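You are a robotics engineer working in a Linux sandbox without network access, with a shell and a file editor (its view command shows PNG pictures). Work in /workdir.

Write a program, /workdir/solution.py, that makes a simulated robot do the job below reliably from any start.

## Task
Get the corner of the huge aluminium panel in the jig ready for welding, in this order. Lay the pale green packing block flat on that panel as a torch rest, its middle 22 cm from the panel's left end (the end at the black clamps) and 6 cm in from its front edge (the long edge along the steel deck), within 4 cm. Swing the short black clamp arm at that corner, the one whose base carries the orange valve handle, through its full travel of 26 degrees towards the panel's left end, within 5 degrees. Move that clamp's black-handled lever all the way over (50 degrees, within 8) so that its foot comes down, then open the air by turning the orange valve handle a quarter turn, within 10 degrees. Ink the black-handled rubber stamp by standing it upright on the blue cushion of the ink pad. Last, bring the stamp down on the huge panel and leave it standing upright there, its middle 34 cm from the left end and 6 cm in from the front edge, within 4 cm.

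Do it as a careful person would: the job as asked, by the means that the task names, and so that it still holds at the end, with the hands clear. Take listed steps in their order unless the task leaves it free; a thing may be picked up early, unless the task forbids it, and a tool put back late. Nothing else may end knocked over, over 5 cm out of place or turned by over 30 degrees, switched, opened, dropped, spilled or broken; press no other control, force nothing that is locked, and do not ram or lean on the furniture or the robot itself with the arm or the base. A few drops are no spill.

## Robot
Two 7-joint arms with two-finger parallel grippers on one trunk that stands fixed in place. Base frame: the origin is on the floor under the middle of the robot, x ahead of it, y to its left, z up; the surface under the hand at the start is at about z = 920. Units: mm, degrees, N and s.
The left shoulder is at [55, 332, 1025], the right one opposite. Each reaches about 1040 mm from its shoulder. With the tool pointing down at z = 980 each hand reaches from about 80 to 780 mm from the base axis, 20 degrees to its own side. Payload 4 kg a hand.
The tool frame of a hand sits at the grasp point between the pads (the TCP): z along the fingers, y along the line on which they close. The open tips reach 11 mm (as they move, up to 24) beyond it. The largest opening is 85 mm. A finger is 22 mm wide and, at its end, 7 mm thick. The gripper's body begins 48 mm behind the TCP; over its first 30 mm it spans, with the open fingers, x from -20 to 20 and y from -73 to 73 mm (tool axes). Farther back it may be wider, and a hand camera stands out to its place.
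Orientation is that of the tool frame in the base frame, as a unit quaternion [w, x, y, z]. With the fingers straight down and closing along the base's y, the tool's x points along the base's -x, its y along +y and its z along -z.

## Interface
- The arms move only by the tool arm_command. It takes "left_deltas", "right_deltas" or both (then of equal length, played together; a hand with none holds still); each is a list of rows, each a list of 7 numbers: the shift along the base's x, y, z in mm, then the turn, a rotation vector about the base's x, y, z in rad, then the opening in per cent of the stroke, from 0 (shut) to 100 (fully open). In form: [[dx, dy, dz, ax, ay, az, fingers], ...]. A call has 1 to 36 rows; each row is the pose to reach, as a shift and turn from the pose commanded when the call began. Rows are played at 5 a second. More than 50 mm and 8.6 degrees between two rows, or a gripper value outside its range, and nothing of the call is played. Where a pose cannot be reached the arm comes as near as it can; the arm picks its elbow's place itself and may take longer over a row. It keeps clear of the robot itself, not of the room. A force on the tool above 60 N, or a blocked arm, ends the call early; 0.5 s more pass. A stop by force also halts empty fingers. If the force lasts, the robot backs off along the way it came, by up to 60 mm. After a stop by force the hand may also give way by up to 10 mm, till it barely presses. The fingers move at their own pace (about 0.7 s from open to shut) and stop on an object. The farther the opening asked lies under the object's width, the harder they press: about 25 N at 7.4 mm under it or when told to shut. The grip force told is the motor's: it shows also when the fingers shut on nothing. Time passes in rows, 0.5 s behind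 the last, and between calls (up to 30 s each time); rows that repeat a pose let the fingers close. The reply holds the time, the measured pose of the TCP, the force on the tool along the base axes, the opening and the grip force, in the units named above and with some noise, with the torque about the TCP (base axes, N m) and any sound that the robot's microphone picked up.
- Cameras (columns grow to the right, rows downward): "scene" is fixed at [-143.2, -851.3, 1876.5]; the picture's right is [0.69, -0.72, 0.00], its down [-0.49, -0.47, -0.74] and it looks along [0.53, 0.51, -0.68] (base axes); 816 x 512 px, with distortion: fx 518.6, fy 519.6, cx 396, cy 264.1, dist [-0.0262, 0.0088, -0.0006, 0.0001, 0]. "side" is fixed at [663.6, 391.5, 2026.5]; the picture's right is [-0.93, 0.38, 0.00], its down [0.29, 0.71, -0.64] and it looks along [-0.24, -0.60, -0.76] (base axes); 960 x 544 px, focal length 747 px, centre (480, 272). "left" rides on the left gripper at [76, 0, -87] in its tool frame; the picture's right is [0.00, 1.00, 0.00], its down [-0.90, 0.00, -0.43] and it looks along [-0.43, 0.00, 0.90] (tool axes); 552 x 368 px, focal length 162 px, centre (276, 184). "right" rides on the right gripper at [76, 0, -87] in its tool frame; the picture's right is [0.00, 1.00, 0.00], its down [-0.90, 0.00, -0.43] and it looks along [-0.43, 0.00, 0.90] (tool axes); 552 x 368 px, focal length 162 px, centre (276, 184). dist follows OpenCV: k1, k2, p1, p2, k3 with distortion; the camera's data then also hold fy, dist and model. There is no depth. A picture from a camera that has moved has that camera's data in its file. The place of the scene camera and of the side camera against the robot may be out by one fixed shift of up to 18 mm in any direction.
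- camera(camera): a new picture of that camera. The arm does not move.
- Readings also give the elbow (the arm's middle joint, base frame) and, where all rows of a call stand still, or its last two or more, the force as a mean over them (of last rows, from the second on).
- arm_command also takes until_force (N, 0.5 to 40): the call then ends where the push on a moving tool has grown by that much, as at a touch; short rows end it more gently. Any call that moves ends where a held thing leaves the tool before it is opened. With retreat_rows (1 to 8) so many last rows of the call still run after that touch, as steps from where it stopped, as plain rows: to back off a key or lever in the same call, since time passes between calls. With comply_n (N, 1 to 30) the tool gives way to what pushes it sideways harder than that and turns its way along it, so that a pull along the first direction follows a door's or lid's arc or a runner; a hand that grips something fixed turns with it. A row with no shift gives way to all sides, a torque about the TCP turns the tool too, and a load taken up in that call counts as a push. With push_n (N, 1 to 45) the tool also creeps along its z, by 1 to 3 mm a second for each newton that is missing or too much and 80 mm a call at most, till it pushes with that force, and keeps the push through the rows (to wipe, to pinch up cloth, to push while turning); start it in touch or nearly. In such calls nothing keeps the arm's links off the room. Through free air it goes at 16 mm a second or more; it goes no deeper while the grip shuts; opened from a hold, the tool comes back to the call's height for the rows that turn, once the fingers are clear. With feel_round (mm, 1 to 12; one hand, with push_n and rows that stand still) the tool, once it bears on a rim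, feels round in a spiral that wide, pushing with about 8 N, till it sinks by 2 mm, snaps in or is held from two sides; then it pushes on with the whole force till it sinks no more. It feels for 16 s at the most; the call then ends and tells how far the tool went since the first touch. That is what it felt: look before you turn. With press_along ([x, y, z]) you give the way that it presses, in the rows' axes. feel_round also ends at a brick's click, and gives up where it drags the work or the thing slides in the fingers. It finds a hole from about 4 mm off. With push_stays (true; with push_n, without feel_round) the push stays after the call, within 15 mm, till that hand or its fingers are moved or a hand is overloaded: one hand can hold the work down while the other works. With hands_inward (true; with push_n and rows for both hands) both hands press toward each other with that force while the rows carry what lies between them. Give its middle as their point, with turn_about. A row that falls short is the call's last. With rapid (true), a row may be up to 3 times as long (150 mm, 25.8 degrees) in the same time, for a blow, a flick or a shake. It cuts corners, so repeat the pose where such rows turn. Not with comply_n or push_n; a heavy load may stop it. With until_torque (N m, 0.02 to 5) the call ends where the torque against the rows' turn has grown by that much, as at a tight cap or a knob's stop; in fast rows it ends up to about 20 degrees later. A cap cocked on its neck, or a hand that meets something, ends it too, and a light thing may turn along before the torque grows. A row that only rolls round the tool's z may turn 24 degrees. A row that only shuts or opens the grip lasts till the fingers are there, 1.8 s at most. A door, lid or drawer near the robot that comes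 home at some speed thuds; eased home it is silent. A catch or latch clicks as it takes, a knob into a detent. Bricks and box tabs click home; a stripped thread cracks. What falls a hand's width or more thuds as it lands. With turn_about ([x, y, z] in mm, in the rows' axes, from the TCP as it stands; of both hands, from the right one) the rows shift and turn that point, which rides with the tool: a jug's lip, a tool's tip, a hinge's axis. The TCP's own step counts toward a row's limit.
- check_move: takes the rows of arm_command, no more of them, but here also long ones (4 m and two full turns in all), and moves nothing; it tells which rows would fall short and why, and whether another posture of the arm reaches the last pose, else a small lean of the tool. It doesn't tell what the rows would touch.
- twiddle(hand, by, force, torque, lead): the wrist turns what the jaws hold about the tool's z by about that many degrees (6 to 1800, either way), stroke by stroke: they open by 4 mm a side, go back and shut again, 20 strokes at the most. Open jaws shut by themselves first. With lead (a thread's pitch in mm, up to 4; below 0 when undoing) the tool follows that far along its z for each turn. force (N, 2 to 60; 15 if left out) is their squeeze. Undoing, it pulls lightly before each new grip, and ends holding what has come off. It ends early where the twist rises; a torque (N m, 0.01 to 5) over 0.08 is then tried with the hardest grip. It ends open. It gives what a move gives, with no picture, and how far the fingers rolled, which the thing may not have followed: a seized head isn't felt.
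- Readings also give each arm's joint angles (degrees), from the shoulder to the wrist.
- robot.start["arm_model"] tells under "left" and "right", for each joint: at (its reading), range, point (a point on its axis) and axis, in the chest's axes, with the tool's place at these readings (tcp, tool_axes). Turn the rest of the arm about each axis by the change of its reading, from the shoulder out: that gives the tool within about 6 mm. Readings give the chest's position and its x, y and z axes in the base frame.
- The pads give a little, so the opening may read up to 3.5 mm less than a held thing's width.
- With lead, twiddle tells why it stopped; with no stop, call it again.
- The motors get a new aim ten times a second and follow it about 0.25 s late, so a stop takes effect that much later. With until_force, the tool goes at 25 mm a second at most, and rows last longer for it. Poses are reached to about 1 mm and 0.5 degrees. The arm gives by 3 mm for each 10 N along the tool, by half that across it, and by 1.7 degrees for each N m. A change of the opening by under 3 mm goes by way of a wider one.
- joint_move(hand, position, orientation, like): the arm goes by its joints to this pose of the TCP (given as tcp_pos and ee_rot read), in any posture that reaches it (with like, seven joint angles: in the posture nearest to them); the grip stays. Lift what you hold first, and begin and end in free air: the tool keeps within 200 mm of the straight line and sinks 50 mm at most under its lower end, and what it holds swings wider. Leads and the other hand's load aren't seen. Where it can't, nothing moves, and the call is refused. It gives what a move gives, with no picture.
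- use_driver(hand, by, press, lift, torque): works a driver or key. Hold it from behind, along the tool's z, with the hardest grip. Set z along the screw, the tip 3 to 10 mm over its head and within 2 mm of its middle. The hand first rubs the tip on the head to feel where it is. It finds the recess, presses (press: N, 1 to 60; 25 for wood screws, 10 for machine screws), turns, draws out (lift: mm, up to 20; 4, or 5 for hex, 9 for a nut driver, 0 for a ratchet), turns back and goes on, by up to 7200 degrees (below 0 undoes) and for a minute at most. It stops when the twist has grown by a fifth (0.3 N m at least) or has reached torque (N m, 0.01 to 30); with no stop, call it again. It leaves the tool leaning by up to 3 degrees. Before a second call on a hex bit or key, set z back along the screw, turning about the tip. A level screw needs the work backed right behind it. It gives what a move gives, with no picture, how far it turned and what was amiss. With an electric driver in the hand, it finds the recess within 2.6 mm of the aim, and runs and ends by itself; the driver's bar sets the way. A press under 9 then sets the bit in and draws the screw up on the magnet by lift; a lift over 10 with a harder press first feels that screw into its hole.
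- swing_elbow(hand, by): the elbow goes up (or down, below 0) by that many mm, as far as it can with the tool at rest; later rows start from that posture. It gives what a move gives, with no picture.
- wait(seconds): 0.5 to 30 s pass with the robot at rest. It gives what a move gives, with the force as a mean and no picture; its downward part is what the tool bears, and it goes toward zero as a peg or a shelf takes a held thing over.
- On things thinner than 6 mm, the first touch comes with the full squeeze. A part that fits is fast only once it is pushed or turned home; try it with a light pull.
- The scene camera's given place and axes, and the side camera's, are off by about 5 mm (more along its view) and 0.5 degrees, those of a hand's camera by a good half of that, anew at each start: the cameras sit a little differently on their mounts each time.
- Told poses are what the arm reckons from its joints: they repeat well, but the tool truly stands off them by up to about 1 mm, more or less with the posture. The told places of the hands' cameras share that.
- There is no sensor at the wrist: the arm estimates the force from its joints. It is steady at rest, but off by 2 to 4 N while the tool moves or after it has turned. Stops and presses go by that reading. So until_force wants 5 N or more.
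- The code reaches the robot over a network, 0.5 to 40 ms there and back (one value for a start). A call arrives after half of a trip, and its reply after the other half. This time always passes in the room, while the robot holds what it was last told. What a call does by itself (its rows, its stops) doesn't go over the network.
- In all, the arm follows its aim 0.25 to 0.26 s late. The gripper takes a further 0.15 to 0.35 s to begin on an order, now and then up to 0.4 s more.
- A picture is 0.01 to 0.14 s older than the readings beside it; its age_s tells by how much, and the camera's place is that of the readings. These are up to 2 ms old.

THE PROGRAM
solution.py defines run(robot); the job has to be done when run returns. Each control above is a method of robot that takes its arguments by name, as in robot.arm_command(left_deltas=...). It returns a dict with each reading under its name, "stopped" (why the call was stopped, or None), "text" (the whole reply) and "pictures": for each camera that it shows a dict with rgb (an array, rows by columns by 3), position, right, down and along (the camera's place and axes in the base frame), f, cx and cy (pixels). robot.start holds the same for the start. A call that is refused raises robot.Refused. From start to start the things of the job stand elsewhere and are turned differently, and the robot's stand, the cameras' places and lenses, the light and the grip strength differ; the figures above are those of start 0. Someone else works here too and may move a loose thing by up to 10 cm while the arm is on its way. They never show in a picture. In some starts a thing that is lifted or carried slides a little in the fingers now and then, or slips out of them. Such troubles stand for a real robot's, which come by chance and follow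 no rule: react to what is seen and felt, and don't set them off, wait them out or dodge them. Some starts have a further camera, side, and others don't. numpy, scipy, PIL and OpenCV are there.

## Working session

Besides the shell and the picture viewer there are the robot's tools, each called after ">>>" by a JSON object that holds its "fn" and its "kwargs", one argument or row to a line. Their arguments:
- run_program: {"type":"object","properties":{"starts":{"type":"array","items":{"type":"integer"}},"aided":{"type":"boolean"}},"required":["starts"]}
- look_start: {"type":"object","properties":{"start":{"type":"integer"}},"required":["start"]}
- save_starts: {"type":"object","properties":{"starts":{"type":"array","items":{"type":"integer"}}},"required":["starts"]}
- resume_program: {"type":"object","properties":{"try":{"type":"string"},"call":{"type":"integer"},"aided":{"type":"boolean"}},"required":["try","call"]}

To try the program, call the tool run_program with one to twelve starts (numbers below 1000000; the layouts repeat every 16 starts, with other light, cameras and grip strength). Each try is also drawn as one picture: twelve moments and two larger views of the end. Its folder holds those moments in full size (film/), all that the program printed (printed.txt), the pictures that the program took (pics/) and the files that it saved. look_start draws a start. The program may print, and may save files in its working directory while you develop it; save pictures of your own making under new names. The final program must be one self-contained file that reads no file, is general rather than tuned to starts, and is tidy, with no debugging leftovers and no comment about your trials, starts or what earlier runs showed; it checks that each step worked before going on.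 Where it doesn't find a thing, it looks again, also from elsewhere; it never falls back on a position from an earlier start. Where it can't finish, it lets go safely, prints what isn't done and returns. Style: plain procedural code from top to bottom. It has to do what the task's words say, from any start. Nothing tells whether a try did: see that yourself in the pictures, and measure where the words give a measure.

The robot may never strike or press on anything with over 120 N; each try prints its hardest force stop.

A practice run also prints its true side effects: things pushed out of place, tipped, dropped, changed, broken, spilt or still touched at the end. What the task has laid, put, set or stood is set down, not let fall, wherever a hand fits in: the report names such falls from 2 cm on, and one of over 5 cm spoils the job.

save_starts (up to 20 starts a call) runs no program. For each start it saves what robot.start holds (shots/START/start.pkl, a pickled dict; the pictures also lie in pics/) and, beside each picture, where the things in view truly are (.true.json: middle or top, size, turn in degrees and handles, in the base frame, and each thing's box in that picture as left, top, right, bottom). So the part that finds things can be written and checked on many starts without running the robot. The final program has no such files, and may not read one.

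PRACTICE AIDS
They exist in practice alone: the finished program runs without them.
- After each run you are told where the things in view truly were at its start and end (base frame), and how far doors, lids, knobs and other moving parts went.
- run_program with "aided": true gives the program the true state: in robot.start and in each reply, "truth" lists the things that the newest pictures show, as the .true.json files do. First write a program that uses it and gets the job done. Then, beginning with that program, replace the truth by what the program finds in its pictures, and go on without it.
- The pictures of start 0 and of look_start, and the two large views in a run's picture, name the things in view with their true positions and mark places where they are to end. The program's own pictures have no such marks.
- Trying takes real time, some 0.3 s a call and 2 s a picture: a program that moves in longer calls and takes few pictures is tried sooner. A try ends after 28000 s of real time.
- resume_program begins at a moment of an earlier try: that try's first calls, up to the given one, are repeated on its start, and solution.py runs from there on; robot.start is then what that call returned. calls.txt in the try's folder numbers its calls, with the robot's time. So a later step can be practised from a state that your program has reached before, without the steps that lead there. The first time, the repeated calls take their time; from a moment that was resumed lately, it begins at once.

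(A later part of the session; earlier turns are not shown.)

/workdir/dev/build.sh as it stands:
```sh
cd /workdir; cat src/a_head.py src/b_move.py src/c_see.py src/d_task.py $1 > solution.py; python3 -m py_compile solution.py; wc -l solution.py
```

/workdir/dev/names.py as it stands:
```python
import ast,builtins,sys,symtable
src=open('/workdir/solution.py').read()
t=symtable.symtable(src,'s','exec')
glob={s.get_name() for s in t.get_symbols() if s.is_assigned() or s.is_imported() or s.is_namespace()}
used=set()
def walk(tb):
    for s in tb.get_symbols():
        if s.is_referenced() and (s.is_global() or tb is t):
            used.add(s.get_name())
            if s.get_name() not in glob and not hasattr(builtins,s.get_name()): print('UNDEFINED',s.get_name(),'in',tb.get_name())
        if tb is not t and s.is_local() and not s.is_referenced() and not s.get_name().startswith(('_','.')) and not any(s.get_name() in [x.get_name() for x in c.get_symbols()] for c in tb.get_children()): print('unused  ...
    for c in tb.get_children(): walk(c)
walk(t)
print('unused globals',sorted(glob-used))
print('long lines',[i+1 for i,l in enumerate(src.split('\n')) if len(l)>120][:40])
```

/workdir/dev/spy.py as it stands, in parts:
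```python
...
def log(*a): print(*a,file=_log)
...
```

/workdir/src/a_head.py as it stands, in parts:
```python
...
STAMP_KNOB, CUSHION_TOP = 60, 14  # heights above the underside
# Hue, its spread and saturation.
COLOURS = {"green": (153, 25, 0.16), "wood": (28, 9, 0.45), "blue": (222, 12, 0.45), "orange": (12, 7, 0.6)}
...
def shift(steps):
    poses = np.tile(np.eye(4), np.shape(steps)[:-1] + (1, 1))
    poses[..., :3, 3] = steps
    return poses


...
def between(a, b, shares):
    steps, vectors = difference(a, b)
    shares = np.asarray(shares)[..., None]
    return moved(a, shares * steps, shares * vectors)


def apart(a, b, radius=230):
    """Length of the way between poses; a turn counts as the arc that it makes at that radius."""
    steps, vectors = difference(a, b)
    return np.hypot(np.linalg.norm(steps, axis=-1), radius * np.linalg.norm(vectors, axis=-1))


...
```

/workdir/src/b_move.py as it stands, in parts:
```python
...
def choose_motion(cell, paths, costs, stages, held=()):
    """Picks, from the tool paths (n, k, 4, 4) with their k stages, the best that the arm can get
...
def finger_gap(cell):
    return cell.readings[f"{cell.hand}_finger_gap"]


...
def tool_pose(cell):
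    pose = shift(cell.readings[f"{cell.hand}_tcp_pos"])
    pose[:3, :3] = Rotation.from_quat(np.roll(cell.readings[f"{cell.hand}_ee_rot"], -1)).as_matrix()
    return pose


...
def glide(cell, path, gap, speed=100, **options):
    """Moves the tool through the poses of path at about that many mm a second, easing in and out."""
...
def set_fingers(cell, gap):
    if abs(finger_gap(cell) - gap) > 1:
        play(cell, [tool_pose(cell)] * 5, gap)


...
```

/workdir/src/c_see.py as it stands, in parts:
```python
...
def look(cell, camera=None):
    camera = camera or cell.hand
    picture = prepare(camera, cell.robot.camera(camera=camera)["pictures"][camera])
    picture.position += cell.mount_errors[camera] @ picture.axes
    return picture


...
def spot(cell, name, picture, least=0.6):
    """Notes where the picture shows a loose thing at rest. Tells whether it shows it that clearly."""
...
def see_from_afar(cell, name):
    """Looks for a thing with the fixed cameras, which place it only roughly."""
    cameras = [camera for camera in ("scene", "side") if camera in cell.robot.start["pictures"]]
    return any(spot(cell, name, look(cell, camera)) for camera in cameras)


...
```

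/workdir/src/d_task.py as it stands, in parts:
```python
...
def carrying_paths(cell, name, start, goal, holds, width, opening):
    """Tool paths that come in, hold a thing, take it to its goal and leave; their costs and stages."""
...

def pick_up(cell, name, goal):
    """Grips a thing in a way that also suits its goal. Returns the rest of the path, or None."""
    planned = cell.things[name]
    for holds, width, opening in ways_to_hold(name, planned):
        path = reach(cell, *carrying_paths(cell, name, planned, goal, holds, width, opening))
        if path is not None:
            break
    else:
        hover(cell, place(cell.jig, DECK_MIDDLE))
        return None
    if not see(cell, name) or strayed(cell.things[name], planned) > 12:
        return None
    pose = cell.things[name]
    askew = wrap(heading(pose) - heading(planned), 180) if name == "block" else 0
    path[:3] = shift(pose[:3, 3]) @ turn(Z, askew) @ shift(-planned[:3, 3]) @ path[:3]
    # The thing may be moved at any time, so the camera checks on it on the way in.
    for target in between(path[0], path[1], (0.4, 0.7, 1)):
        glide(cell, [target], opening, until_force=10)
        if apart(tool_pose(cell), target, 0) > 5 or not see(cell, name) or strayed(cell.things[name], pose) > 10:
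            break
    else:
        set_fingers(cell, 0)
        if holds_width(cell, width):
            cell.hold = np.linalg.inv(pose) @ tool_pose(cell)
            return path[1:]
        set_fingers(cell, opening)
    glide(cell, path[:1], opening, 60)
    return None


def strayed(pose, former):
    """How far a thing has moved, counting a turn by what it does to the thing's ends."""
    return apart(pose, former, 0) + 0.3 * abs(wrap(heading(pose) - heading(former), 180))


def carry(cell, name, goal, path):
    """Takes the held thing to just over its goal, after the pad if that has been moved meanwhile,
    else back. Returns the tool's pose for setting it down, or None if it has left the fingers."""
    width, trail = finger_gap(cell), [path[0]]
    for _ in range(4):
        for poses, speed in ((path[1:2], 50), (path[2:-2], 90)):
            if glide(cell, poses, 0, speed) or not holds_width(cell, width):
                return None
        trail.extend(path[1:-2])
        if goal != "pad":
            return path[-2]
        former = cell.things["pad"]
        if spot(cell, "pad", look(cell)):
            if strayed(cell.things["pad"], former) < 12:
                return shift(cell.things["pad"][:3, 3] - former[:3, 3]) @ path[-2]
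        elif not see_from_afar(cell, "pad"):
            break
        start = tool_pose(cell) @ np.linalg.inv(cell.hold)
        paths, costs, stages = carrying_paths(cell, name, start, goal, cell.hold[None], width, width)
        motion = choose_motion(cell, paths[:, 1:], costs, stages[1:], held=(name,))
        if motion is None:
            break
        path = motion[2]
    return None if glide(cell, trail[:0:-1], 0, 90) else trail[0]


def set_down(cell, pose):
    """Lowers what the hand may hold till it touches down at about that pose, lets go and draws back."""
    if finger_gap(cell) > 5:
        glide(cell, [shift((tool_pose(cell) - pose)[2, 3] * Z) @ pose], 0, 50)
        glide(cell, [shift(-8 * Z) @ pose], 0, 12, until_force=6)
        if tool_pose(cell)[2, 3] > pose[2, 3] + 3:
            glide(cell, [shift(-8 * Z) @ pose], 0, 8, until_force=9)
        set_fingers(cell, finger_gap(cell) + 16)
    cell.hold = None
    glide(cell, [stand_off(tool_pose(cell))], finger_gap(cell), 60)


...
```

>>> {"fn": "run_program", "kwargs": {
  "starts": [3,5,7,8,9,12],
  "aided": true
}}

```text
start 3: the program ran to its end; ended at 278 s after 132 calls; force stops 0; side effects: none; picture: runs/011_start3/film.png
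truly, at the start (base frame, mm): packing block middle [226.0, -631.0, 928.0], turned 73.0 degrees; large aluminium panel middle [1600.0, -1700.0, 895.0], turned -90.0 degrees; front short clamp arm middle [414.0, -240.0, 1123.0], turned to -26.0 degrees (shut 0.0, open -26.0); front short clamp lever middle [528.0, -343.0, 1215.0], turned to 0.0 degrees (shut 0.0, open 50.0); orange air valve lever middle [265.0, -153.0, 1111.0], turned to 0.0 degrees (shut 0.0, open 90.0); rubber stamp middle [373.0, -579.0, 957.0], turned -168.0 degrees; ink pad top [296.0, -812.0, 934.0], turned -61.0 degrees; front long clamp arm middle [348.0, 249.0, 1099.0], turned to 0.0 degrees (shut 0.0, open -55.0); ink pad middle [328.0, -794.0, 928.0], turned -61.0 degrees; front long clamp foot middle [348.0, 683.0, 1005.0], slid to 0.0 (shut 0.0, open 44.0); aluminium test panel middle [190.0, -1060.0, 931.0], turned -87.0 degrees
truly, at the end (base frame, mm): packing block middle [624.0, -421.0, 951.0], turned 89.0 degrees; large aluminium panel middle [1600.0, -1700.0, 895.0], turned -90.0 degrees; front short clamp arm middle [424.0, -203.0, 1123.0], turned to -0.0 degrees (shut 0.0, open -26.0); front short clamp lever middle [599.0, -247.0, 1170.0], turned to 50.0 degrees (shut 0.0, open 50.0); orange air valve lever middle [237.0, -181.0, 1111.0], turned to 90.0 degrees (shut 0.0, open 90.0); rubber stamp middle [623.0, -539.0, 980.0], turned 123.0 degrees; ink pad top [296.0, -812.0, 934.0], turned -61.0 degrees; front long clamp arm middle [348.0, 249.0, 1099.0], turned to 0.0 degrees (shut 0.0, open -55.0); front short clamp foot middle [621.0, -212.0, 964.0], slid to 42.6 (shut 0.0, open 44.0); front long clamp foot middle [348.0, 683.0, 1005.0], slid to 0.0 (shut 0.0,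 open 44.0)
truly, parts that move: front short clamp arm turns from 0 (shut) to -26 (open) degrees: -26 at the start, -26 to 0 on the way, -0 at the end; front short clamp lever turns from 0 (shut) to 50 (open) degrees: 0 at the start, 0 to 50 on the way, 50 at the end; orange air valve lever turns from 0 (shut) to 90 (open) degrees: 0 at the start, 0 to 90 on the way, 90 at the end; front long clamp arm turns from 0 (shut) to -55 (open) degrees: 0 at the start, 0 to 0 on the way, 0 at the end; front long clamp foot slides from 0 (shut) to 44 (open) mm: 0 at the start, 0 to 0 on the way, 0 at the end; front short clamp foot slides from 0 (shut) to 44 (open) mm: 0 at the start, 0 to 42.6 on the way, 42.6 at the end
Done: find the jig
Done: lay the packing block on the panel
Done: swing the short clamp arm
Done: move the clamp's lever over
Done: open the air valve
Done: ink the stamp
Done: stand the stamp on the panel
Done: confirm that block and stamp are in place

start 5: the program ran to its end; ended at 271 s after 130 calls; force stops 0; side effects: none; picture: runs/011_start5/film.png
truly, at the start (base frame, mm): packing block middle [305.0, -575.0, 928.0], turned -77.0 degrees; large aluminium panel middle [1650.0, -1700.0, 895.0], turned -90.0 degrees; front short clamp arm middle [464.0, -240.0, 1123.0], turned to -26.0 degrees (shut 0.0, open -26.0); front short clamp lever middle [578.0, -343.0, 1215.0], turned to 0.0 degrees (shut 0.0, open 50.0); orange air valve lever middle [315.0, -153.0, 1111.0], turned to 0.0 degrees (shut 0.0, open 90.0); rubber stamp middle [399.0, -566.0, 957.0], turned -159.0 degrees; ink pad top [251.0, -735.0, 934.0], turned -171.0 degrees; front long clamp arm middle [398.0, 249.0, 1099.0], turned to 0.0 degrees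 (shut 0.0, open -55.0); ink pad middle [256.0, -771.0, 928.0], turned -171.0 degrees; front long clamp lever middle [434.0, 588.0, 1233.0], turned to 0.0 degrees (shut 0.0, open 70.0); front long clamp foot middle [398.0, 683.0, 1005.0], slid to 0.0 (shut 0.0, open 44.0); wire brush middle [9.0, -984.0, 940.0], turned -90.0 degrees
truly, at the end (base frame, mm): packing block middle [678.0, -421.0, 951.0], turned -91.0 degrees; large aluminium panel middle [1650.0, -1700.0, 895.0], turned -90.0 degrees; front short clamp arm middle [474.0, -204.0, 1123.0], turned to -0.2 degrees (shut 0.0, open -26.0); front short clamp lever middle [649.0, -248.0, 1170.0], turned to 50.0 degrees (shut 0.0, open 50.0); orange air valve lever middle [287.0, -181.0, 1111.0], turned to 90.0 degrees (shut 0.0, open 90.0); rubber stamp middle [676.0, -540.0, 980.0], turned -179.0 degrees; ink pad top [251.0, -735.0, 934.0], turned -171.0 degrees; front long clamp arm middle [398.0, 249.0, 1099.0], turned to 0.0 degrees (shut 0.0, open -55.0); front long clamp lever middle [434.0, 588.0, 1233.0], turned to 0.0 degrees (shut 0.0, open 70.0); front short clamp foot middle [671.0, -213.0, 964.0], slid to 42.6 (shut 0.0, open 44.0); front long clamp foot middle [398.0, 683.0, 1005.0], slid to 0.0 (shut 0.0, open 44.0)
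truly, parts that move: front short clamp arm turns from 0 (shut) to -26 (open) degrees: -26 at the start, -26 to 0 on the way, -0.2 at the end; front short clamp lever turns from 0 (shut) to 50 (open) degrees: 0 at the start, 0 to 50 on the way, 50 at the end; orange air valve lever turns from 0 (shut) to 90 (open) degrees: 0 at the start, 0 to 90 on the way, 90 at the end; front long clamp arm turns from 0 (shut) to -55 (open) degrees: 0 at the start, 0 to 0 on the way, 0 at the end; front long clamp lever turns from 0 (shut) to 70 (open) degrees: 0 at the start, 0 to 0 on the way, 0 at the end; front long clamp foot slides from 0 (shut) to 44 (open) mm: 0 at the start, 0 to 0 on the way, 0 at the end; front short clamp foot slides from 0 (shut) to 44 (open) mm: 0 at the start, 0 to 42.6 on the way, 42.6 at the end
Done: find the jig
Done: lay the packing block on the panel
Done: swing the short clamp arm
Done: move the clamp's lever over
Done: open the air valve
Done: ink the stamp
Done: stand the stamp on the panel
Done: confirm that block and stamp are in place

start 7: the program ran to its end; ended at 273 s after 131 calls; force stops 0; side effects: none; picture: runs/011_start7/film.png
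truly, at the start (base frame, mm): packing block middle [187.0, -662.0, 928.0], turned -111.0 degrees; large aluminium panel middle [1600.0, -1650.0, 895.0], turned -90.0 degrees; front short clamp arm middle [414.0, -190.0, 1123.0], turned to -26.0 degrees (shut 0.0, open -26.0); front short clamp lever middle [528.0, -293.0, 1215.0], turned to 0.0 degrees (shut 0.0, open 50.0); orange air valve lever middle [265.0, -103.0, 1111.0], turned to 0.0 degrees (shut 0.0, open 90.0); rubber stamp middle [380.0, -472.0, 957.0], turned -90.0 degrees; ink pad top [329.0, -711.0, 934.0], turned 12.0 degrees; front long clamp arm middle [348.0, 299.0, 1099.0], turned to 0.0 degrees (shut 0.0, open -55.0); ink pad middle [321.0, -676.0, 928.0], turned 12.0 degrees; front long clamp lever middle [384.0, 638.0, 1233.0], turned to 0.0 degrees (shut 0.0, open 70.0); wire brush middle [-41.0, -857.0, 940.0], turned -90.0 degrees; aluminium test panel middle [190.0, -1010.0, 931.0], turned -87.0 degrees; front long clamp foot middle [348.0, 733.0, 1005.0], slid to 0.0 (shut 0.0, open 44.0); aluminium test panel middle [400.0, -990.0, 931.0], turned -94.0 degrees
truly, at the end (base frame, mm): packing block middle [627.0, -370.0, 951.0], turned -89.0 degrees; large aluminium panel middle [1600.0, -1650.0, 895.0], turned -90.0 degrees; front short clamp arm middle [424.0, -154.0, 1123.0], turned to -0.3 degrees (shut 0.0, open -26.0); front short clamp lever middle [598.0, -199.0, 1170.0], turned to 50.0 degrees (shut 0.0, open 50.0); orange air valve lever middle [237.0, -131.0, 1111.0], turned to 90.0 degrees (shut 0.0, open 90.0); rubber stamp middle [621.0, -491.0, 980.0], turned -179.0 degrees; ink pad top [329.0, -711.0, 934.0], turned 12.0 degrees; front long clamp arm middle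 [348.0, 299.0, 1099.0], turned to 0.0 degrees (shut 0.0, open -55.0); front long clamp lever middle [384.0, 638.0, 1233.0], turned to 0.0 degrees (shut 0.0, open 70.0); front short clamp foot middle [621.0, -164.0, 964.0], slid to 42.6 (shut 0.0, open 44.0); ink pad middle [321.0, -676.0, 928.0], turned 12.0 degrees; front long clamp foot middle [348.0, 733.0, 1005.0], slid to 0.0 (shut 0.0, open 44.0)
truly, parts that move: front short clamp arm turns from 0 (shut) to -26 (open) degrees: -26 at the start, -26 to 0 on the way, -0.3 at the end; front short clamp lever turns from 0 (shut) to 50 (open) degrees: 0 at the start, 0 to 50 on the way, 50 at the end; orange air valve lever turns from 0 (shut) to 90 (open) degrees: 0 at the start, 0 to 90 on the way, 90 at the end; front long clamp arm turns from 0 (shut) to -55 (open) degrees: 0 at the start, 0 to 0 on the way, 0 at the end; front long clamp lever turns from 0 (shut) to 70 (open) degrees: 0 at the start, 0 to 0 on the way, 0 at the end; front long clamp foot slides from 0 (shut) to 44 (open) mm: 0 at the start, 0 to 0 on the way, 0 at the end; front short clamp foot slides from 0 (shut) to 44 (open) mm: 0 at the start, 0 to 42.6 on the way, 42.6 at the end
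Done: find the jig
Done: lay the packing block on the panel
Done: swing the short clamp arm
Done: move the clamp's lever over
Done: open the air valve
Done: ink the stamp
Done: stand the stamp on the panel
Done: confirm that block and stamp are in place

start 8: the program ran to its end; ended at 269 s after 127 calls; force stops 0; side effects: none; picture: runs/011_start8/film.png
truly, at the start (base frame, mm): packing block middle [232.0, -545.0, 928.0], turned 7.0 degrees; large aluminium panel middle [1650.0, -1700.0, 895.0], turned -90.0 degrees; front short clamp arm middle [464.0, -240.0, 1123.0], turned to -26.0 degrees (shut 0.0, open -26.0); front short clamp lever middle [578.0, -343.0, 1215.0], turned to 0.0 degrees (shut 0.0, open 50.0); orange air valve lever middle [315.0, -153.0, 1111.0], turned to 0.0 degrees (shut 0.0, open 90.0); rubber stamp middle [436.0, -545.0, 957.0], turned 77.0 degrees; ink pad top [379.0, -714.0, 934.0], turned 19.0 degrees; front long clamp arm middle [398.0, 249.0, 1099.0], turned to 0.0 degrees (shut 0.0, open -55.0); front long clamp lever middle [434.0, 588.0, 1233.0], turned to 0.0 degrees (shut 0.0, open 70.0); ink pad middle [367.0, -680.0, 928.0], turned 19.0 degrees; wire brush middle [9.0, -912.0, 940.0], turned -90.0 degrees; front long clamp foot middle [398.0, 683.0, 1005.0], slid to 0.0 (shut 0.0, open 44.0)
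truly, at the end (base frame, mm): packing block middle [675.0, -421.0, 951.0], turned 60.0 degrees; large aluminium panel middle [1650.0, -1700.0, 895.0], turned -90.0 degrees; front short clamp arm middle [474.0, -203.0, 1123.0], turned to -0.1 degrees (shut 0.0, open -26.0); front short clamp lever middle [649.0, -248.0, 1170.0], turned to 50.0 degrees (shut 0.0, open 50.0); orange air valve lever middle [287.0, -181.0, 1111.0], turned to 90.0 degrees (shut 0.0, open 90.0); rubber stamp middle [674.0, -541.0, 980.0], turned 29.0 degrees; ink pad top [379.0, -714.0, 934.0], turned 19.0 degrees; front long clamp arm middle [398.0, 249.0, 1099.0], turned to 0.0 degrees (shut 0.0, open -55.0); front long clamp lever middle [434.0, 588.0, 1233.0], turned to 0.0 degrees (shut 0.0, open 70.0); ink pad middle [367.0, -680.0, 928.0], turned 19.0 degrees; front short clamp foot middle [671.0, -213.0, 964.0], slid to 42.6 (shut 0.0, open 44.0); front long clamp foot middle [398.0, 683.0, 1005.0], slid to 0.0 (shut 0.0, open 44.0)
truly, parts that move: front short clamp arm turns from 0 (shut) to -26 (open) degrees: -26 at the start, -26 to 0 on the way, -0.1 at the end; front short clamp lever turns from 0 (shut) to 50 (open) degrees: 0 at the start, 0 to 50 on the way, 50 at the end; orange air valve lever turns from 0 (shut) to 90 (open) degrees: 0 at the start, 0 to 90 on the way, 90 at the end; front long clamp arm turns from 0 (shut) to -55 (open) degrees: 0 at the start, 0 to 0 on the way, 0 at the end; front long clamp lever turns from 0 (shut) to 70 (open) degrees: 0 at the start, 0 to 0 on the way, 0 at the end; front long clamp foot slides from 0 (shut) to 44 (open) mm: 0 at the start, 0 to 0 on the way, 0 at the end; front short clamp foot slides from 0 (shut) to 44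 (open) mm: 0 at the start, 0 to 42.6 on the way, 42.6 at the end
Done: find the jig
Done: lay the packing block on the panel
Done: swing the short clamp arm
Done: move the clamp's lever over
Done: open the air valve
Done: ink the stamp
Done: stand the stamp on the panel
Done: confirm that block and stamp are in place

start 9: the program ran to its end; ended at 270 s after 130 calls; force stops 0; side effects: none; picture: runs/011_start9/film.png
truly, at the start (base frame, mm): packing block middle [209.0, -581.0, 928.0], turned -176.0 degrees; large aluminium panel middle [1600.0, -1700.0, 895.0], turned -90.0 degrees; front short clamp arm middle [414.0, -240.0, 1123.0], turned to -26.0 degrees (shut 0.0, open -26.0); front short clamp lever middle [528.0, -343.0, 1215.0], turned to 0.0 degrees (shut 0.0, open 50.0); orange air valve lever middle [265.0, -153.0, 1111.0], turned to 0.0 degrees (shut 0.0, open 90.0); rubber stamp middle [378.0, -596.0, 957.0], turned 0.0 degrees; ink pad top [279.0, -763.0, 934.0], turned -55.0 degrees; front long clamp arm middle [348.0, 249.0, 1099.0], turned to 0.0 degrees (shut 0.0, open -55.0); ink pad middle [309.0, -742.0, 928.0], turned -55.0 degrees; front long clamp lever middle [384.0, 588.0, 1233.0], turned to 0.0 degrees (shut 0.0, open 70.0); wire brush middle [-41.0, -908.0, 940.0], turned -90.0 degrees; front long clamp foot middle [348.0, 683.0, 1005.0], slid to 0.0 (shut 0.0, open 44.0); aluminium test panel middle [190.0, -1060.0, 931.0], turned -87.0 degrees
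truly, at the end (base frame, mm): packing block middle [626.0, -420.0, 951.0], turned -119.0 degrees; large aluminium panel middle [1600.0, -1700.0, 895.0], turned -90.0 degrees; front short clamp arm middle [424.0, -203.0, 1123.0], turned to -0.0 degrees (shut 0.0, open -26.0); front short clamp lever middle [599.0, -247.0, 1170.0], turned to 50.0 degrees (shut 0.0, open 50.0); orange air valve lever middle [237.0, -181.0, 1111.0], turned to 90.0 degrees (shut 0.0, open 90.0); rubber stamp middle [626.0, -538.0, 980.0], turned -59.0 degrees; ink pad top [279.0, -763.0, 934.0], turned -55.0 degrees; front long clamp arm middle [348.0, 249.0, 1099.0], turned to 0.0 degrees (shut 0.0, open -55.0); front long clamp lever middle [384.0, 588.0, 1233.0], turned to 0.0 degrees (shut 0.0, open 70.0); front short clamp foot middle [621.0, -212.0, 964.0], slid to 42.6 (shut 0.0, open 44.0); front long clamp foot middle [348.0, 683.0, 1005.0], slid to 0.0 (shut 0.0, open 44.0); ink pad middle [309.0, -742.0, 928.0], turned -55.0 degrees
truly, parts that move: front short clamp arm turns from 0 (shut) to -26 (open) degrees: -26 at the start, -26 to 0 on the way, -0 at the end; front short clamp lever turns from 0 (shut) to 50 (open) degrees: 0 at the start, 0 to 50 on the way, 50 at the end; orange air valve lever turns from 0 (shut) to 90 (open) degrees: 0 at the start, 0 to 90 on the way, 90 at the end; front long clamp arm turns from 0 (shut) to -55 (open) degrees: 0 at the start, 0 to 0 on the way, 0 at the end; front long clamp lever turns from 0 (shut) to 70 (open) degrees: 0 at the start, 0 to 0 on the way, 0 at the end; front long clamp foot slides from 0 (shut) to 44 (open) mm: 0 at the start, 0 to 0 on the way, 0 at the end; front short clamp foot slides from 0 (shut) to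 44 (open) mm: 0 at the start, 0 to 42.6 on the way, 42.6 at the end
Done: find the jig
Done: lay the packing block on the panel
Done: swing the short clamp arm
Done: move the clamp's lever over
Done: open the air valve
Done: ink the stamp
Done: stand the stamp on the panel
Done: confirm that block and stamp are in place

start 12: the program ran to its end; ended at 302 s after 153 calls; force stops 0; side effects: ink pad was pushed out of place; picture: runs/011_start12/film.png
truly, at the start (base frame, mm): packing block middle [184.0, -591.0, 928.0], turned 76.0 degrees; large aluminium panel middle [1600.0, -1700.0, 895.0], turned -90.0 degrees; front short clamp arm middle [414.0, -240.0, 1123.0], turned to -26.0 degrees (shut 0.0, open -26.0); front short clamp lever middle [528.0, -343.0, 1215.0], turned to 0.0 degrees (shut 0.0, open 50.0); orange air valve lever middle [265.0, -153.0, 1111.0], turned to 0.0 degrees (shut 0.0, open 90.0); rubber stamp middle [352.0, -544.0, 957.0], turned -168.0 degrees; ink pad top [224.0, -742.0, 934.0], turned -168.0 degrees; front long clamp arm middle [348.0, 249.0, 1099.0], turned to 0.0 degrees (shut 0.0, open -55.0); ink pad middle [231.0, -777.0, 928.0], turned -168.0 degrees; front long clamp foot middle [348.0, 683.0, 1005.0], slid to 0.0 (shut 0.0, open 44.0); aluminium test panel middle [190.0, -1060.0, 931.0], turned -87.0 degrees
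truly, at the end (base frame, mm): packing block middle [626.0, -418.0, 951.0], turned 90.0 degrees; large aluminium panel middle [1600.0, -1700.0, 895.0], turned -90.0 degrees; front short clamp arm middle [424.0, -203.0, 1123.0], turned to -0.1 degrees (shut 0.0, open -26.0); front short clamp lever middle [599.0, -248.0, 1170.0], turned to 50.0 degrees (shut 0.0, open 50.0); orange air valve lever middle [237.0, -181.0, 1111.0], turned to 90.0 degrees (shut 0.0, open 90.0); rubber stamp middle [622.0, -543.0, 980.0], turned 177.0 degrees; ink pad top [470.0, -619.0, 934.0], turned -177.0 degrees; front long clamp arm middle [348.0, 249.0, 1099.0], turned to 0.0 degrees (shut 0.0, open -55.0); ink pad middle [472.0, -655.0, 928.0], turned -177.0 degrees; front short clamp foot middle [621.0, -213.0, 964.0], slid to 42.6 (shut 0.0, open 44.0); front long clamp foot middle [348.0, 683.0, 1005.0], slid to 0.0 (shut 0.0, open 44.0)
truly, parts that move: front short clamp arm turns from 0 (shut) to -26 (open) degrees: -26 at the start, -26 to 0 on the way, -0.1 at the end; front short clamp lever turns from 0 (shut) to 50 (open) degrees: 0 at the start, 0 to 50 on the way, 50 at the end; orange air valve lever turns from 0 (shut) to 90 (open) degrees: 0 at the start, 0 to 90 on the way, 90 at the end; front long clamp arm turns from 0 (shut) to -55 (open) degrees: 0 at the start, 0 to 0 on the way, 0 at the end; front long clamp foot slides from 0 (shut) to 44 (open) mm: 0 at the start, 0 to 0 on the way, 0 at the end; front short clamp foot slides from 0 (shut) to 44 (open) mm: 0 at the start, 0 to 42.6 on the way, 42.6 at the end
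Done: find the jig
Done: lay the packing block on the panel
Done: swing the short clamp arm
Done: move the clamp's lever over
Done: open the air valve
Done: ink the stamp
Done: stand the stamp on the panel
Done: confirm that block and stamp are in place
```

```bash
cd /workdir; grep -A300 "^work valve" runs/011_start12/log.txt | grep -v camera | sed 's/ q \[[^]]*\]//' | cut -c1-170 | tail -62; grep -h "^jig.*score [2-9][0-9]" runs/011_*/log.txt
```

```text
hover -> True
rests_at stamp pad -> False
plan (2016, 15) lean 0 (0, 0, 0, 9)
   # 90 arm_c 9 t 207.7 p [253.1, -600.4, 1147.0] F [0.5, -1.1, 0.1] gap 42.2 cpu 1.5
   # 91 arm_c 8 t 210.0 p [352.9, -547.9, 1056.3] F [0.5, -0.4, 0.2] gap 42.2 
   # 92 arm_c 5 t 212.1 p [353.0, -547.8, 1056.3] F [0.3, -0.2, -0.3] gap 59.9 
   # 94 arm_c 3 10 t 214.4 p [352.9, -545.0, 1027.7] F [0.0, 0.8, 2.7] gap 59.9 
   # 96 arm_c 3 10 t 216.4 p [353.1, -544.5, 1007.3] F [0.5, -0.5, -1.4] gap 59.9 
   # 98 arm_c 3 10 t 218.4 p [352.8, -544.2, 985.7] F [-0.1, -1.4, 0.2] gap 59.9 
   # 100 arm_c 5 t 221.1 p [352.6, -545.2, 986.1] F [-0.4, -0.8, 0.2] gap 27.4 
   # 101 arm_c 4 t 222.5 p [352.6, -544.3, 1014.7] F [0.4, -0.8, -1.1] gap 27.4 
   # 102 arm_c 15 t 226.0 p [224.5, -741.7, 1014.9] F [-0.2, 0.0, -1.0] gap 27.4 
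spot pad  [ 226. -742.  920.] 13 up fit 0.80 err 2 dyaw 1 
   # 104 arm_c 2 t 227.1 p [227.7, -741.5, 1015.0] F [-0.8, -0.1, -1.5] gap 27.4 
   # 105 arm_c 11 6 t 229.4 p [227.7, -741.5, 1000.1] F [0.3, -0.4, 2.7] gap 27.4  stopped in row 9 (right hand): the force on the tool changed by as much as was asked; t
   # 106 arm_c 5 t 231.3 p [227.7, -741.5, 1000.1] F [0.4, -0.5, 2.3] gap 43.7 
   # 107 arm_c 7 t 233.3 p [227.4, -741.4, 1070.3] F [1.1, -1.3, 1.1] gap 43.7 
rests_at stamp pad -> True
put stamp pad -> True
rests_at stamp -> False
plan (12096, 15) lean 0 (0, 1, 1, 6)
   # 111 arm_c 9 t 239.8 p [226.6, -741.0, 1069.5] F [1.2, -1.2, 1.3] gap 43.7 cpu 2.8
   # 112 arm_c 5 t 241.7 p [226.5, -741.1, 1069.6] F [1.0, -1.3, 1.4] gap 60.7 
   # 114 arm_c 3 10 t 243.9 p [226.5, -740.5, 1041.7] F [-1.3, 1.3, 1.1] gap 60.7 
   # 116 arm_c 3 10 t 245.8 p [227.1, -740.7, 1021.4] F [-0.2, 0.3, 0.4] gap 60.7 
   # 118 arm_c 3 10 t 247.9 p [226.4, -741.3, 999.7] F [0.4, -0.6, -0.7] gap 60.7 
   # 120 arm_c 5 t 250.7 p [226.2, -741.2, 1000.1] F [0.5, -0.3, -0.4] gap 27.4 
   # 121 arm_c 4 t 252.1 p [227.0, -740.4, 1024.3] F [0.5, 1.1, -3.7] gap 27.4 
   # 122 arm_c 26 t 256.1 p [487.5, -611.2, 1033.4] F [1.9, 0.1, -0.9] gap 0.0  stopped in row 18 (right hand): the held thing left the tool; the commanded pose is now th
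   # 123 arm_c 7 t 258.0 p [485.5, -613.0, 1103.3] F [1.5, -0.3, -1.7] gap 0.0 
rests_at stamp -> False
plan (12096, 15) lean 0 (0, 0, 0, 2)
   # 125 arm_c 4 t 261.6 p [473.4, -622.2, 1055.4] F [1.5, -1.2, 0.5] gap 0.0 cpu 2.3
   # 126 arm_c 5 t 263.8 p [473.5, -622.4, 1055.3] F [1.5, -0.6, -0.1] gap 60.7 
   # 128 arm_c 3 10 t 265.9 p [473.8, -621.6, 1028.3] F [-0.6, 0.2, 0.3] gap 60.7 
   # 130 arm_c 3 10 t 267.9 p [474.0, -622.3, 1007.0] F [1.5, -0.2, 0.1] gap 60.7 
   # 132 arm_c 6 t 270.3 p [474.3, -621.9, 1056.2] F [-0.5, 0.5, -2.3] gap 60.7 
rests_at stamp -> False
plan (12096, 15) lean 0 (0, 0, 0, 2)
   # 134 arm_c 3 t 273.7 p [478.9, -619.1, 1069.7] F [0.8, 0.5, -1.1] gap 60.7 cpu 2.1
   # 136 arm_c 3 10 t 276.0 p [476.1, -618.9, 1041.8] F [-0.1, -0.7, 0.4] gap 60.7 
   # 138 arm_c 3 10 t 277.9 p [477.4, -619.9, 1021.6] F [0.8, 1.1, 1.7] gap 60.7 
   # 140 arm_c 3 10 t 279.9 p [477.1, -619.9, 999.5] F [0.3, -0.2, 0.2] gap 60.7 
   # 142 arm_c 5 t 282.7 p [477.2, -619.9, 999.6] F [-0.2, 0.0, -1.2] gap 27.4 
   # 143 arm_c 4 t 284.0 p [476.2, -620.1, 1024.2] F [0.1, -0.1, -3.9] gap 27.4 
   # 144 arm_c 11 t 286.9 p [623.3, -541.5, 1024.0] F [-0.9, -1.3, -2.9] gap 27.4 
   # 145 arm_c 2 t 287.8 p [622.8, -542.0, 1024.6] F [-0.2, -2.7, -1.2] gap 27.4 
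   # 146 arm_c 11 6 t 290.3 p [622.3, -542.3, 1008.5] F [0.8, 1.8, 1.7] gap 27.4  stopped in row 10 (right hand): the force on the tool changed by as much as was asked; t
   # 147 arm_c 5 t 292.2 p [622.3, -542.4, 1008.5] F [0.8, 1.8, 0.4] gap 43.7 
   # 148 arm_c 7 t 294.2 p [621.6, -542.1, 1078.6] F [0.9, 1.9, -0.8] gap 43.7 
rests_at stamp -> True
put stamp -> True
plan (168, 1) lean 15 (1, 0, 6, 11)
   # 150 arm_c 12 t 298.5 p [476.8, -481.9, 1193.0] F [0.4, 1.0, -0.9] gap 43.7 cpu 1.4
hover -> True
rests_at block -> True
put block -> True
rests_at stamp -> True
put stamp -> True
plan (168, 1) lean 15 (0, 0, 6, 6)
   # 153 arm_c 2 t 301.6 p [478.1, -481.1, 1192.7] F [-0.1, 1.9, 0.4] gap 43.7 cpu 1.2
hover -> True
jig [ 342.  -199.5] -0.25 score 46.3 err [3.  0.5]
jig [ 339. -200.] 0.05 score 46.1 err [0. 0.]
jig [ 392.5 -201. ] 0.15 score 55.0 err [ 3.5 -1. ]
jig [ 343.5 -150.5] -0.20 score 48.4 err [ 4.5 -0.5]
jig [ 391. -200.] -0.15 score 51.1 err [2. 0.]
jig [ 339.5 -202. ] 0.15 score 47.5 err [ 0.5 -2. ]
```

```bash
cd /workdir && ls runs/011_start12/film; sed -n 119,126p runs/011_start12/calls.txt | cut -c1-600; grep -A3 "# 12[2-4] " runs/011_start12/log.txt | cut -c1-330; ls runs/011_start12/pics/*.png | tail -18 | xargs -n1 basename | tr '\n' ' '
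```

```text
00_0s.png
01_20s.png
02_43s.png
03_67s.png
04_83s.png
05_99s.png
06_118s.png
07_146s.png
08_176s.png
09_214s.png
10_256s.png
11_302s.png
119 247.9 s camera
120 250.7 s arm_command
121 252.1 s arm_command
122 256.1 s arm_command
123 258.0 s arm_command
124 258.0 s camera
125 261.6 s arm_command
126 263.8 s arm_command
   # 122 arm_c 26 t 256.1 p [487.5, -611.2, 1033.4] F [1.9, 0.1, -0.9] gap 0.0 q [-21, 28, 20, 72, -9, 80, 74]  stopped in row 18 (right hand): the held thing left the tool; the commanded pose is now the measured one
   # 123 arm_c 7 t 258.0 p [485.5, -613.0, 1103.3] F [1.5, -0.3, -1.7] gap 0.0 q [-22, 27, 19, 60, -8, 92, 74] 
   # 124 camera right
rests_at stamp -> False
plan (12096, 15) lean 0 (0, 0, 0, 2)
   # 125 arm_c 4 t 261.6 p [473.4, -622.2, 1055.4] F [1.5, -1.2, 0.5] gap 0.0 q [-23, 27, 20, 69, -9, 84, 71] cpu 2.3
138_right.png 139_right.png 143_right.png 145_right.png 147_right.png 149_right.png 155_right.png 158_right.png 160_right.png 162_right.png 165_right.png 167_right.png 169_right.png 171_right.png 173_right.png 182_right.png 184_right.png 185_right.png 
```

View /workdir/runs/011_start12/film.png

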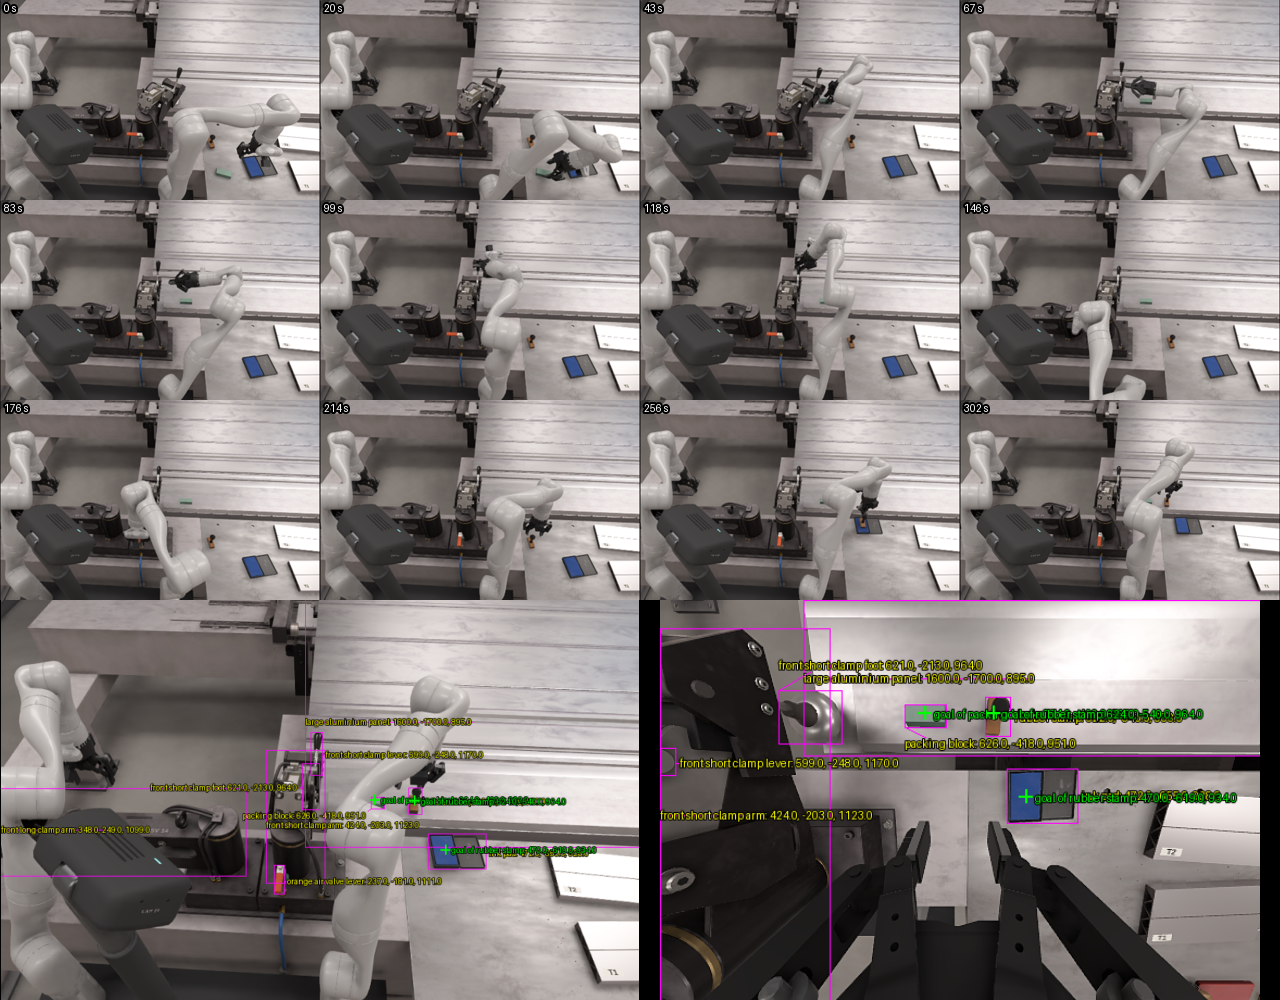

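```bash
cd /workdir && python3 - <<'E'
p='src/d_task.py'; s=open(p).read()
i=s.index("def carry(cell"); j=s.index("def set_down")
s=s[:i]+'''def bear(cell, path):
    """Takes the held thing through the poses in short moves, feeling after each whether it is
    still held; a little higher if it catches on something. Tells whether it got to the end."""
    rise = 0
    for before, after in zip([tool_pose(cell), *path], path):
        for pose in between(before, after, np.linspace(0, 1, int(apart(before, after) / 28) + 2)[1:]):
            while glide(cell, [shift(rise * Z) @ pose], 0, until_force=9) and is_holding(cell):
                rise += 6
                if rise > 24:
                    return False
                glide(cell, [shift(6 * Z) @ tool_pose(cell)], 0)
            if not is_holding(cell):
                return False
    return True


def carry(cell, name, goal, path):
    """Takes the held thing to just over its goal, after the pad if that has been moved meanwhile,
    else back. Returns the tool's pose for setting it down, or None if it has left the fingers."""
    width, trail = finger_gap(cell), [path[0]]
    for _ in range(4):
        trail.extend(path[1:-2])
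        if not bear(cell, path[1:-2]):
            break
        if goal != "pad":
            return path[-2]
        former = cell.things["pad"]
        if spot(cell, "pad", look(cell)):
            if strayed(cell.things["pad"], former) < 12:
                return shift(cell.things["pad"][:3, 3] - former[:3, 3]) @ path[-2]
        elif not see_from_afar(cell, "pad"):
            break
        start = tool_pose(cell) @ np.linalg.inv(cell.hold)
        paths, costs, stages = carrying_paths(cell, name, start, goal, cell.hold[None], width, width)
        motion = choose_motion(cell, paths[:, 1:], costs, stages[1:], held=(name,))
        if motion is None:
            break
        path = motion[2]
    way_back = trail[apart(np.array(trail), tool_pose(cell)).argmin():0:-1]
    return trail[0] if is_holding(cell) and bear(cell, way_back) else None


'''+s[j:]
s=s.replace('''def pick_up(''','''def is_holding(cell):
    return finger_gap(cell) > NARROWEST_HOLD


def pick_up(''')
s=s.replace('''    if finger_gap(cell) > 5:
        glide(cell, [shift((tool''','''    if is_holding(cell):
        glide(cell, [shift((tool''')
s=s.replace('''        set_fingers(cell, finger_gap(cell) + 16)
    cell.hold''','''    set_fingers(cell, max(finger_gap(cell), 28) + 16)
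    cell.hold''')
open(p,'w').write(s)
p='src/a_head.py'; s=open(p).read()
s=s.replace("# Hue, its spread","NARROWEST_HOLD = 24               # at a smaller opening, block or stamp has slipped out\n# Hue, its spread")
open(p,'w').write(s)
E
sh dev/build.sh; python3 dev/names.py | grep -v "unused local"; sh dev/build.sh dev/spy.py
cat > dev/brief.sh <<'E'
# unusual events only
for f in /workdir/runs/$1; do echo "== $(basename $f) $(grep -c '^plan' $f/log.txt) plans; jig $(grep '^jig' $f/log.txt | tail -1 | sed 's/.*score//')"; grep -E "left the tool|NONE|LYING|REFUSED|out of reach|blocked|(hover|put|work|still_there|see_valve).* False|arm_c [0-9]+ (9|10|15|18|22)? ?t .*stopped|sound|heard" $f/log.txt | sed 's/ q \[[^]]*\]//' | cut -c1-190; done
E
```

```text
1067 solution.py
unused globals ['run']
long lines [573, 590]
1123 solution.py
```

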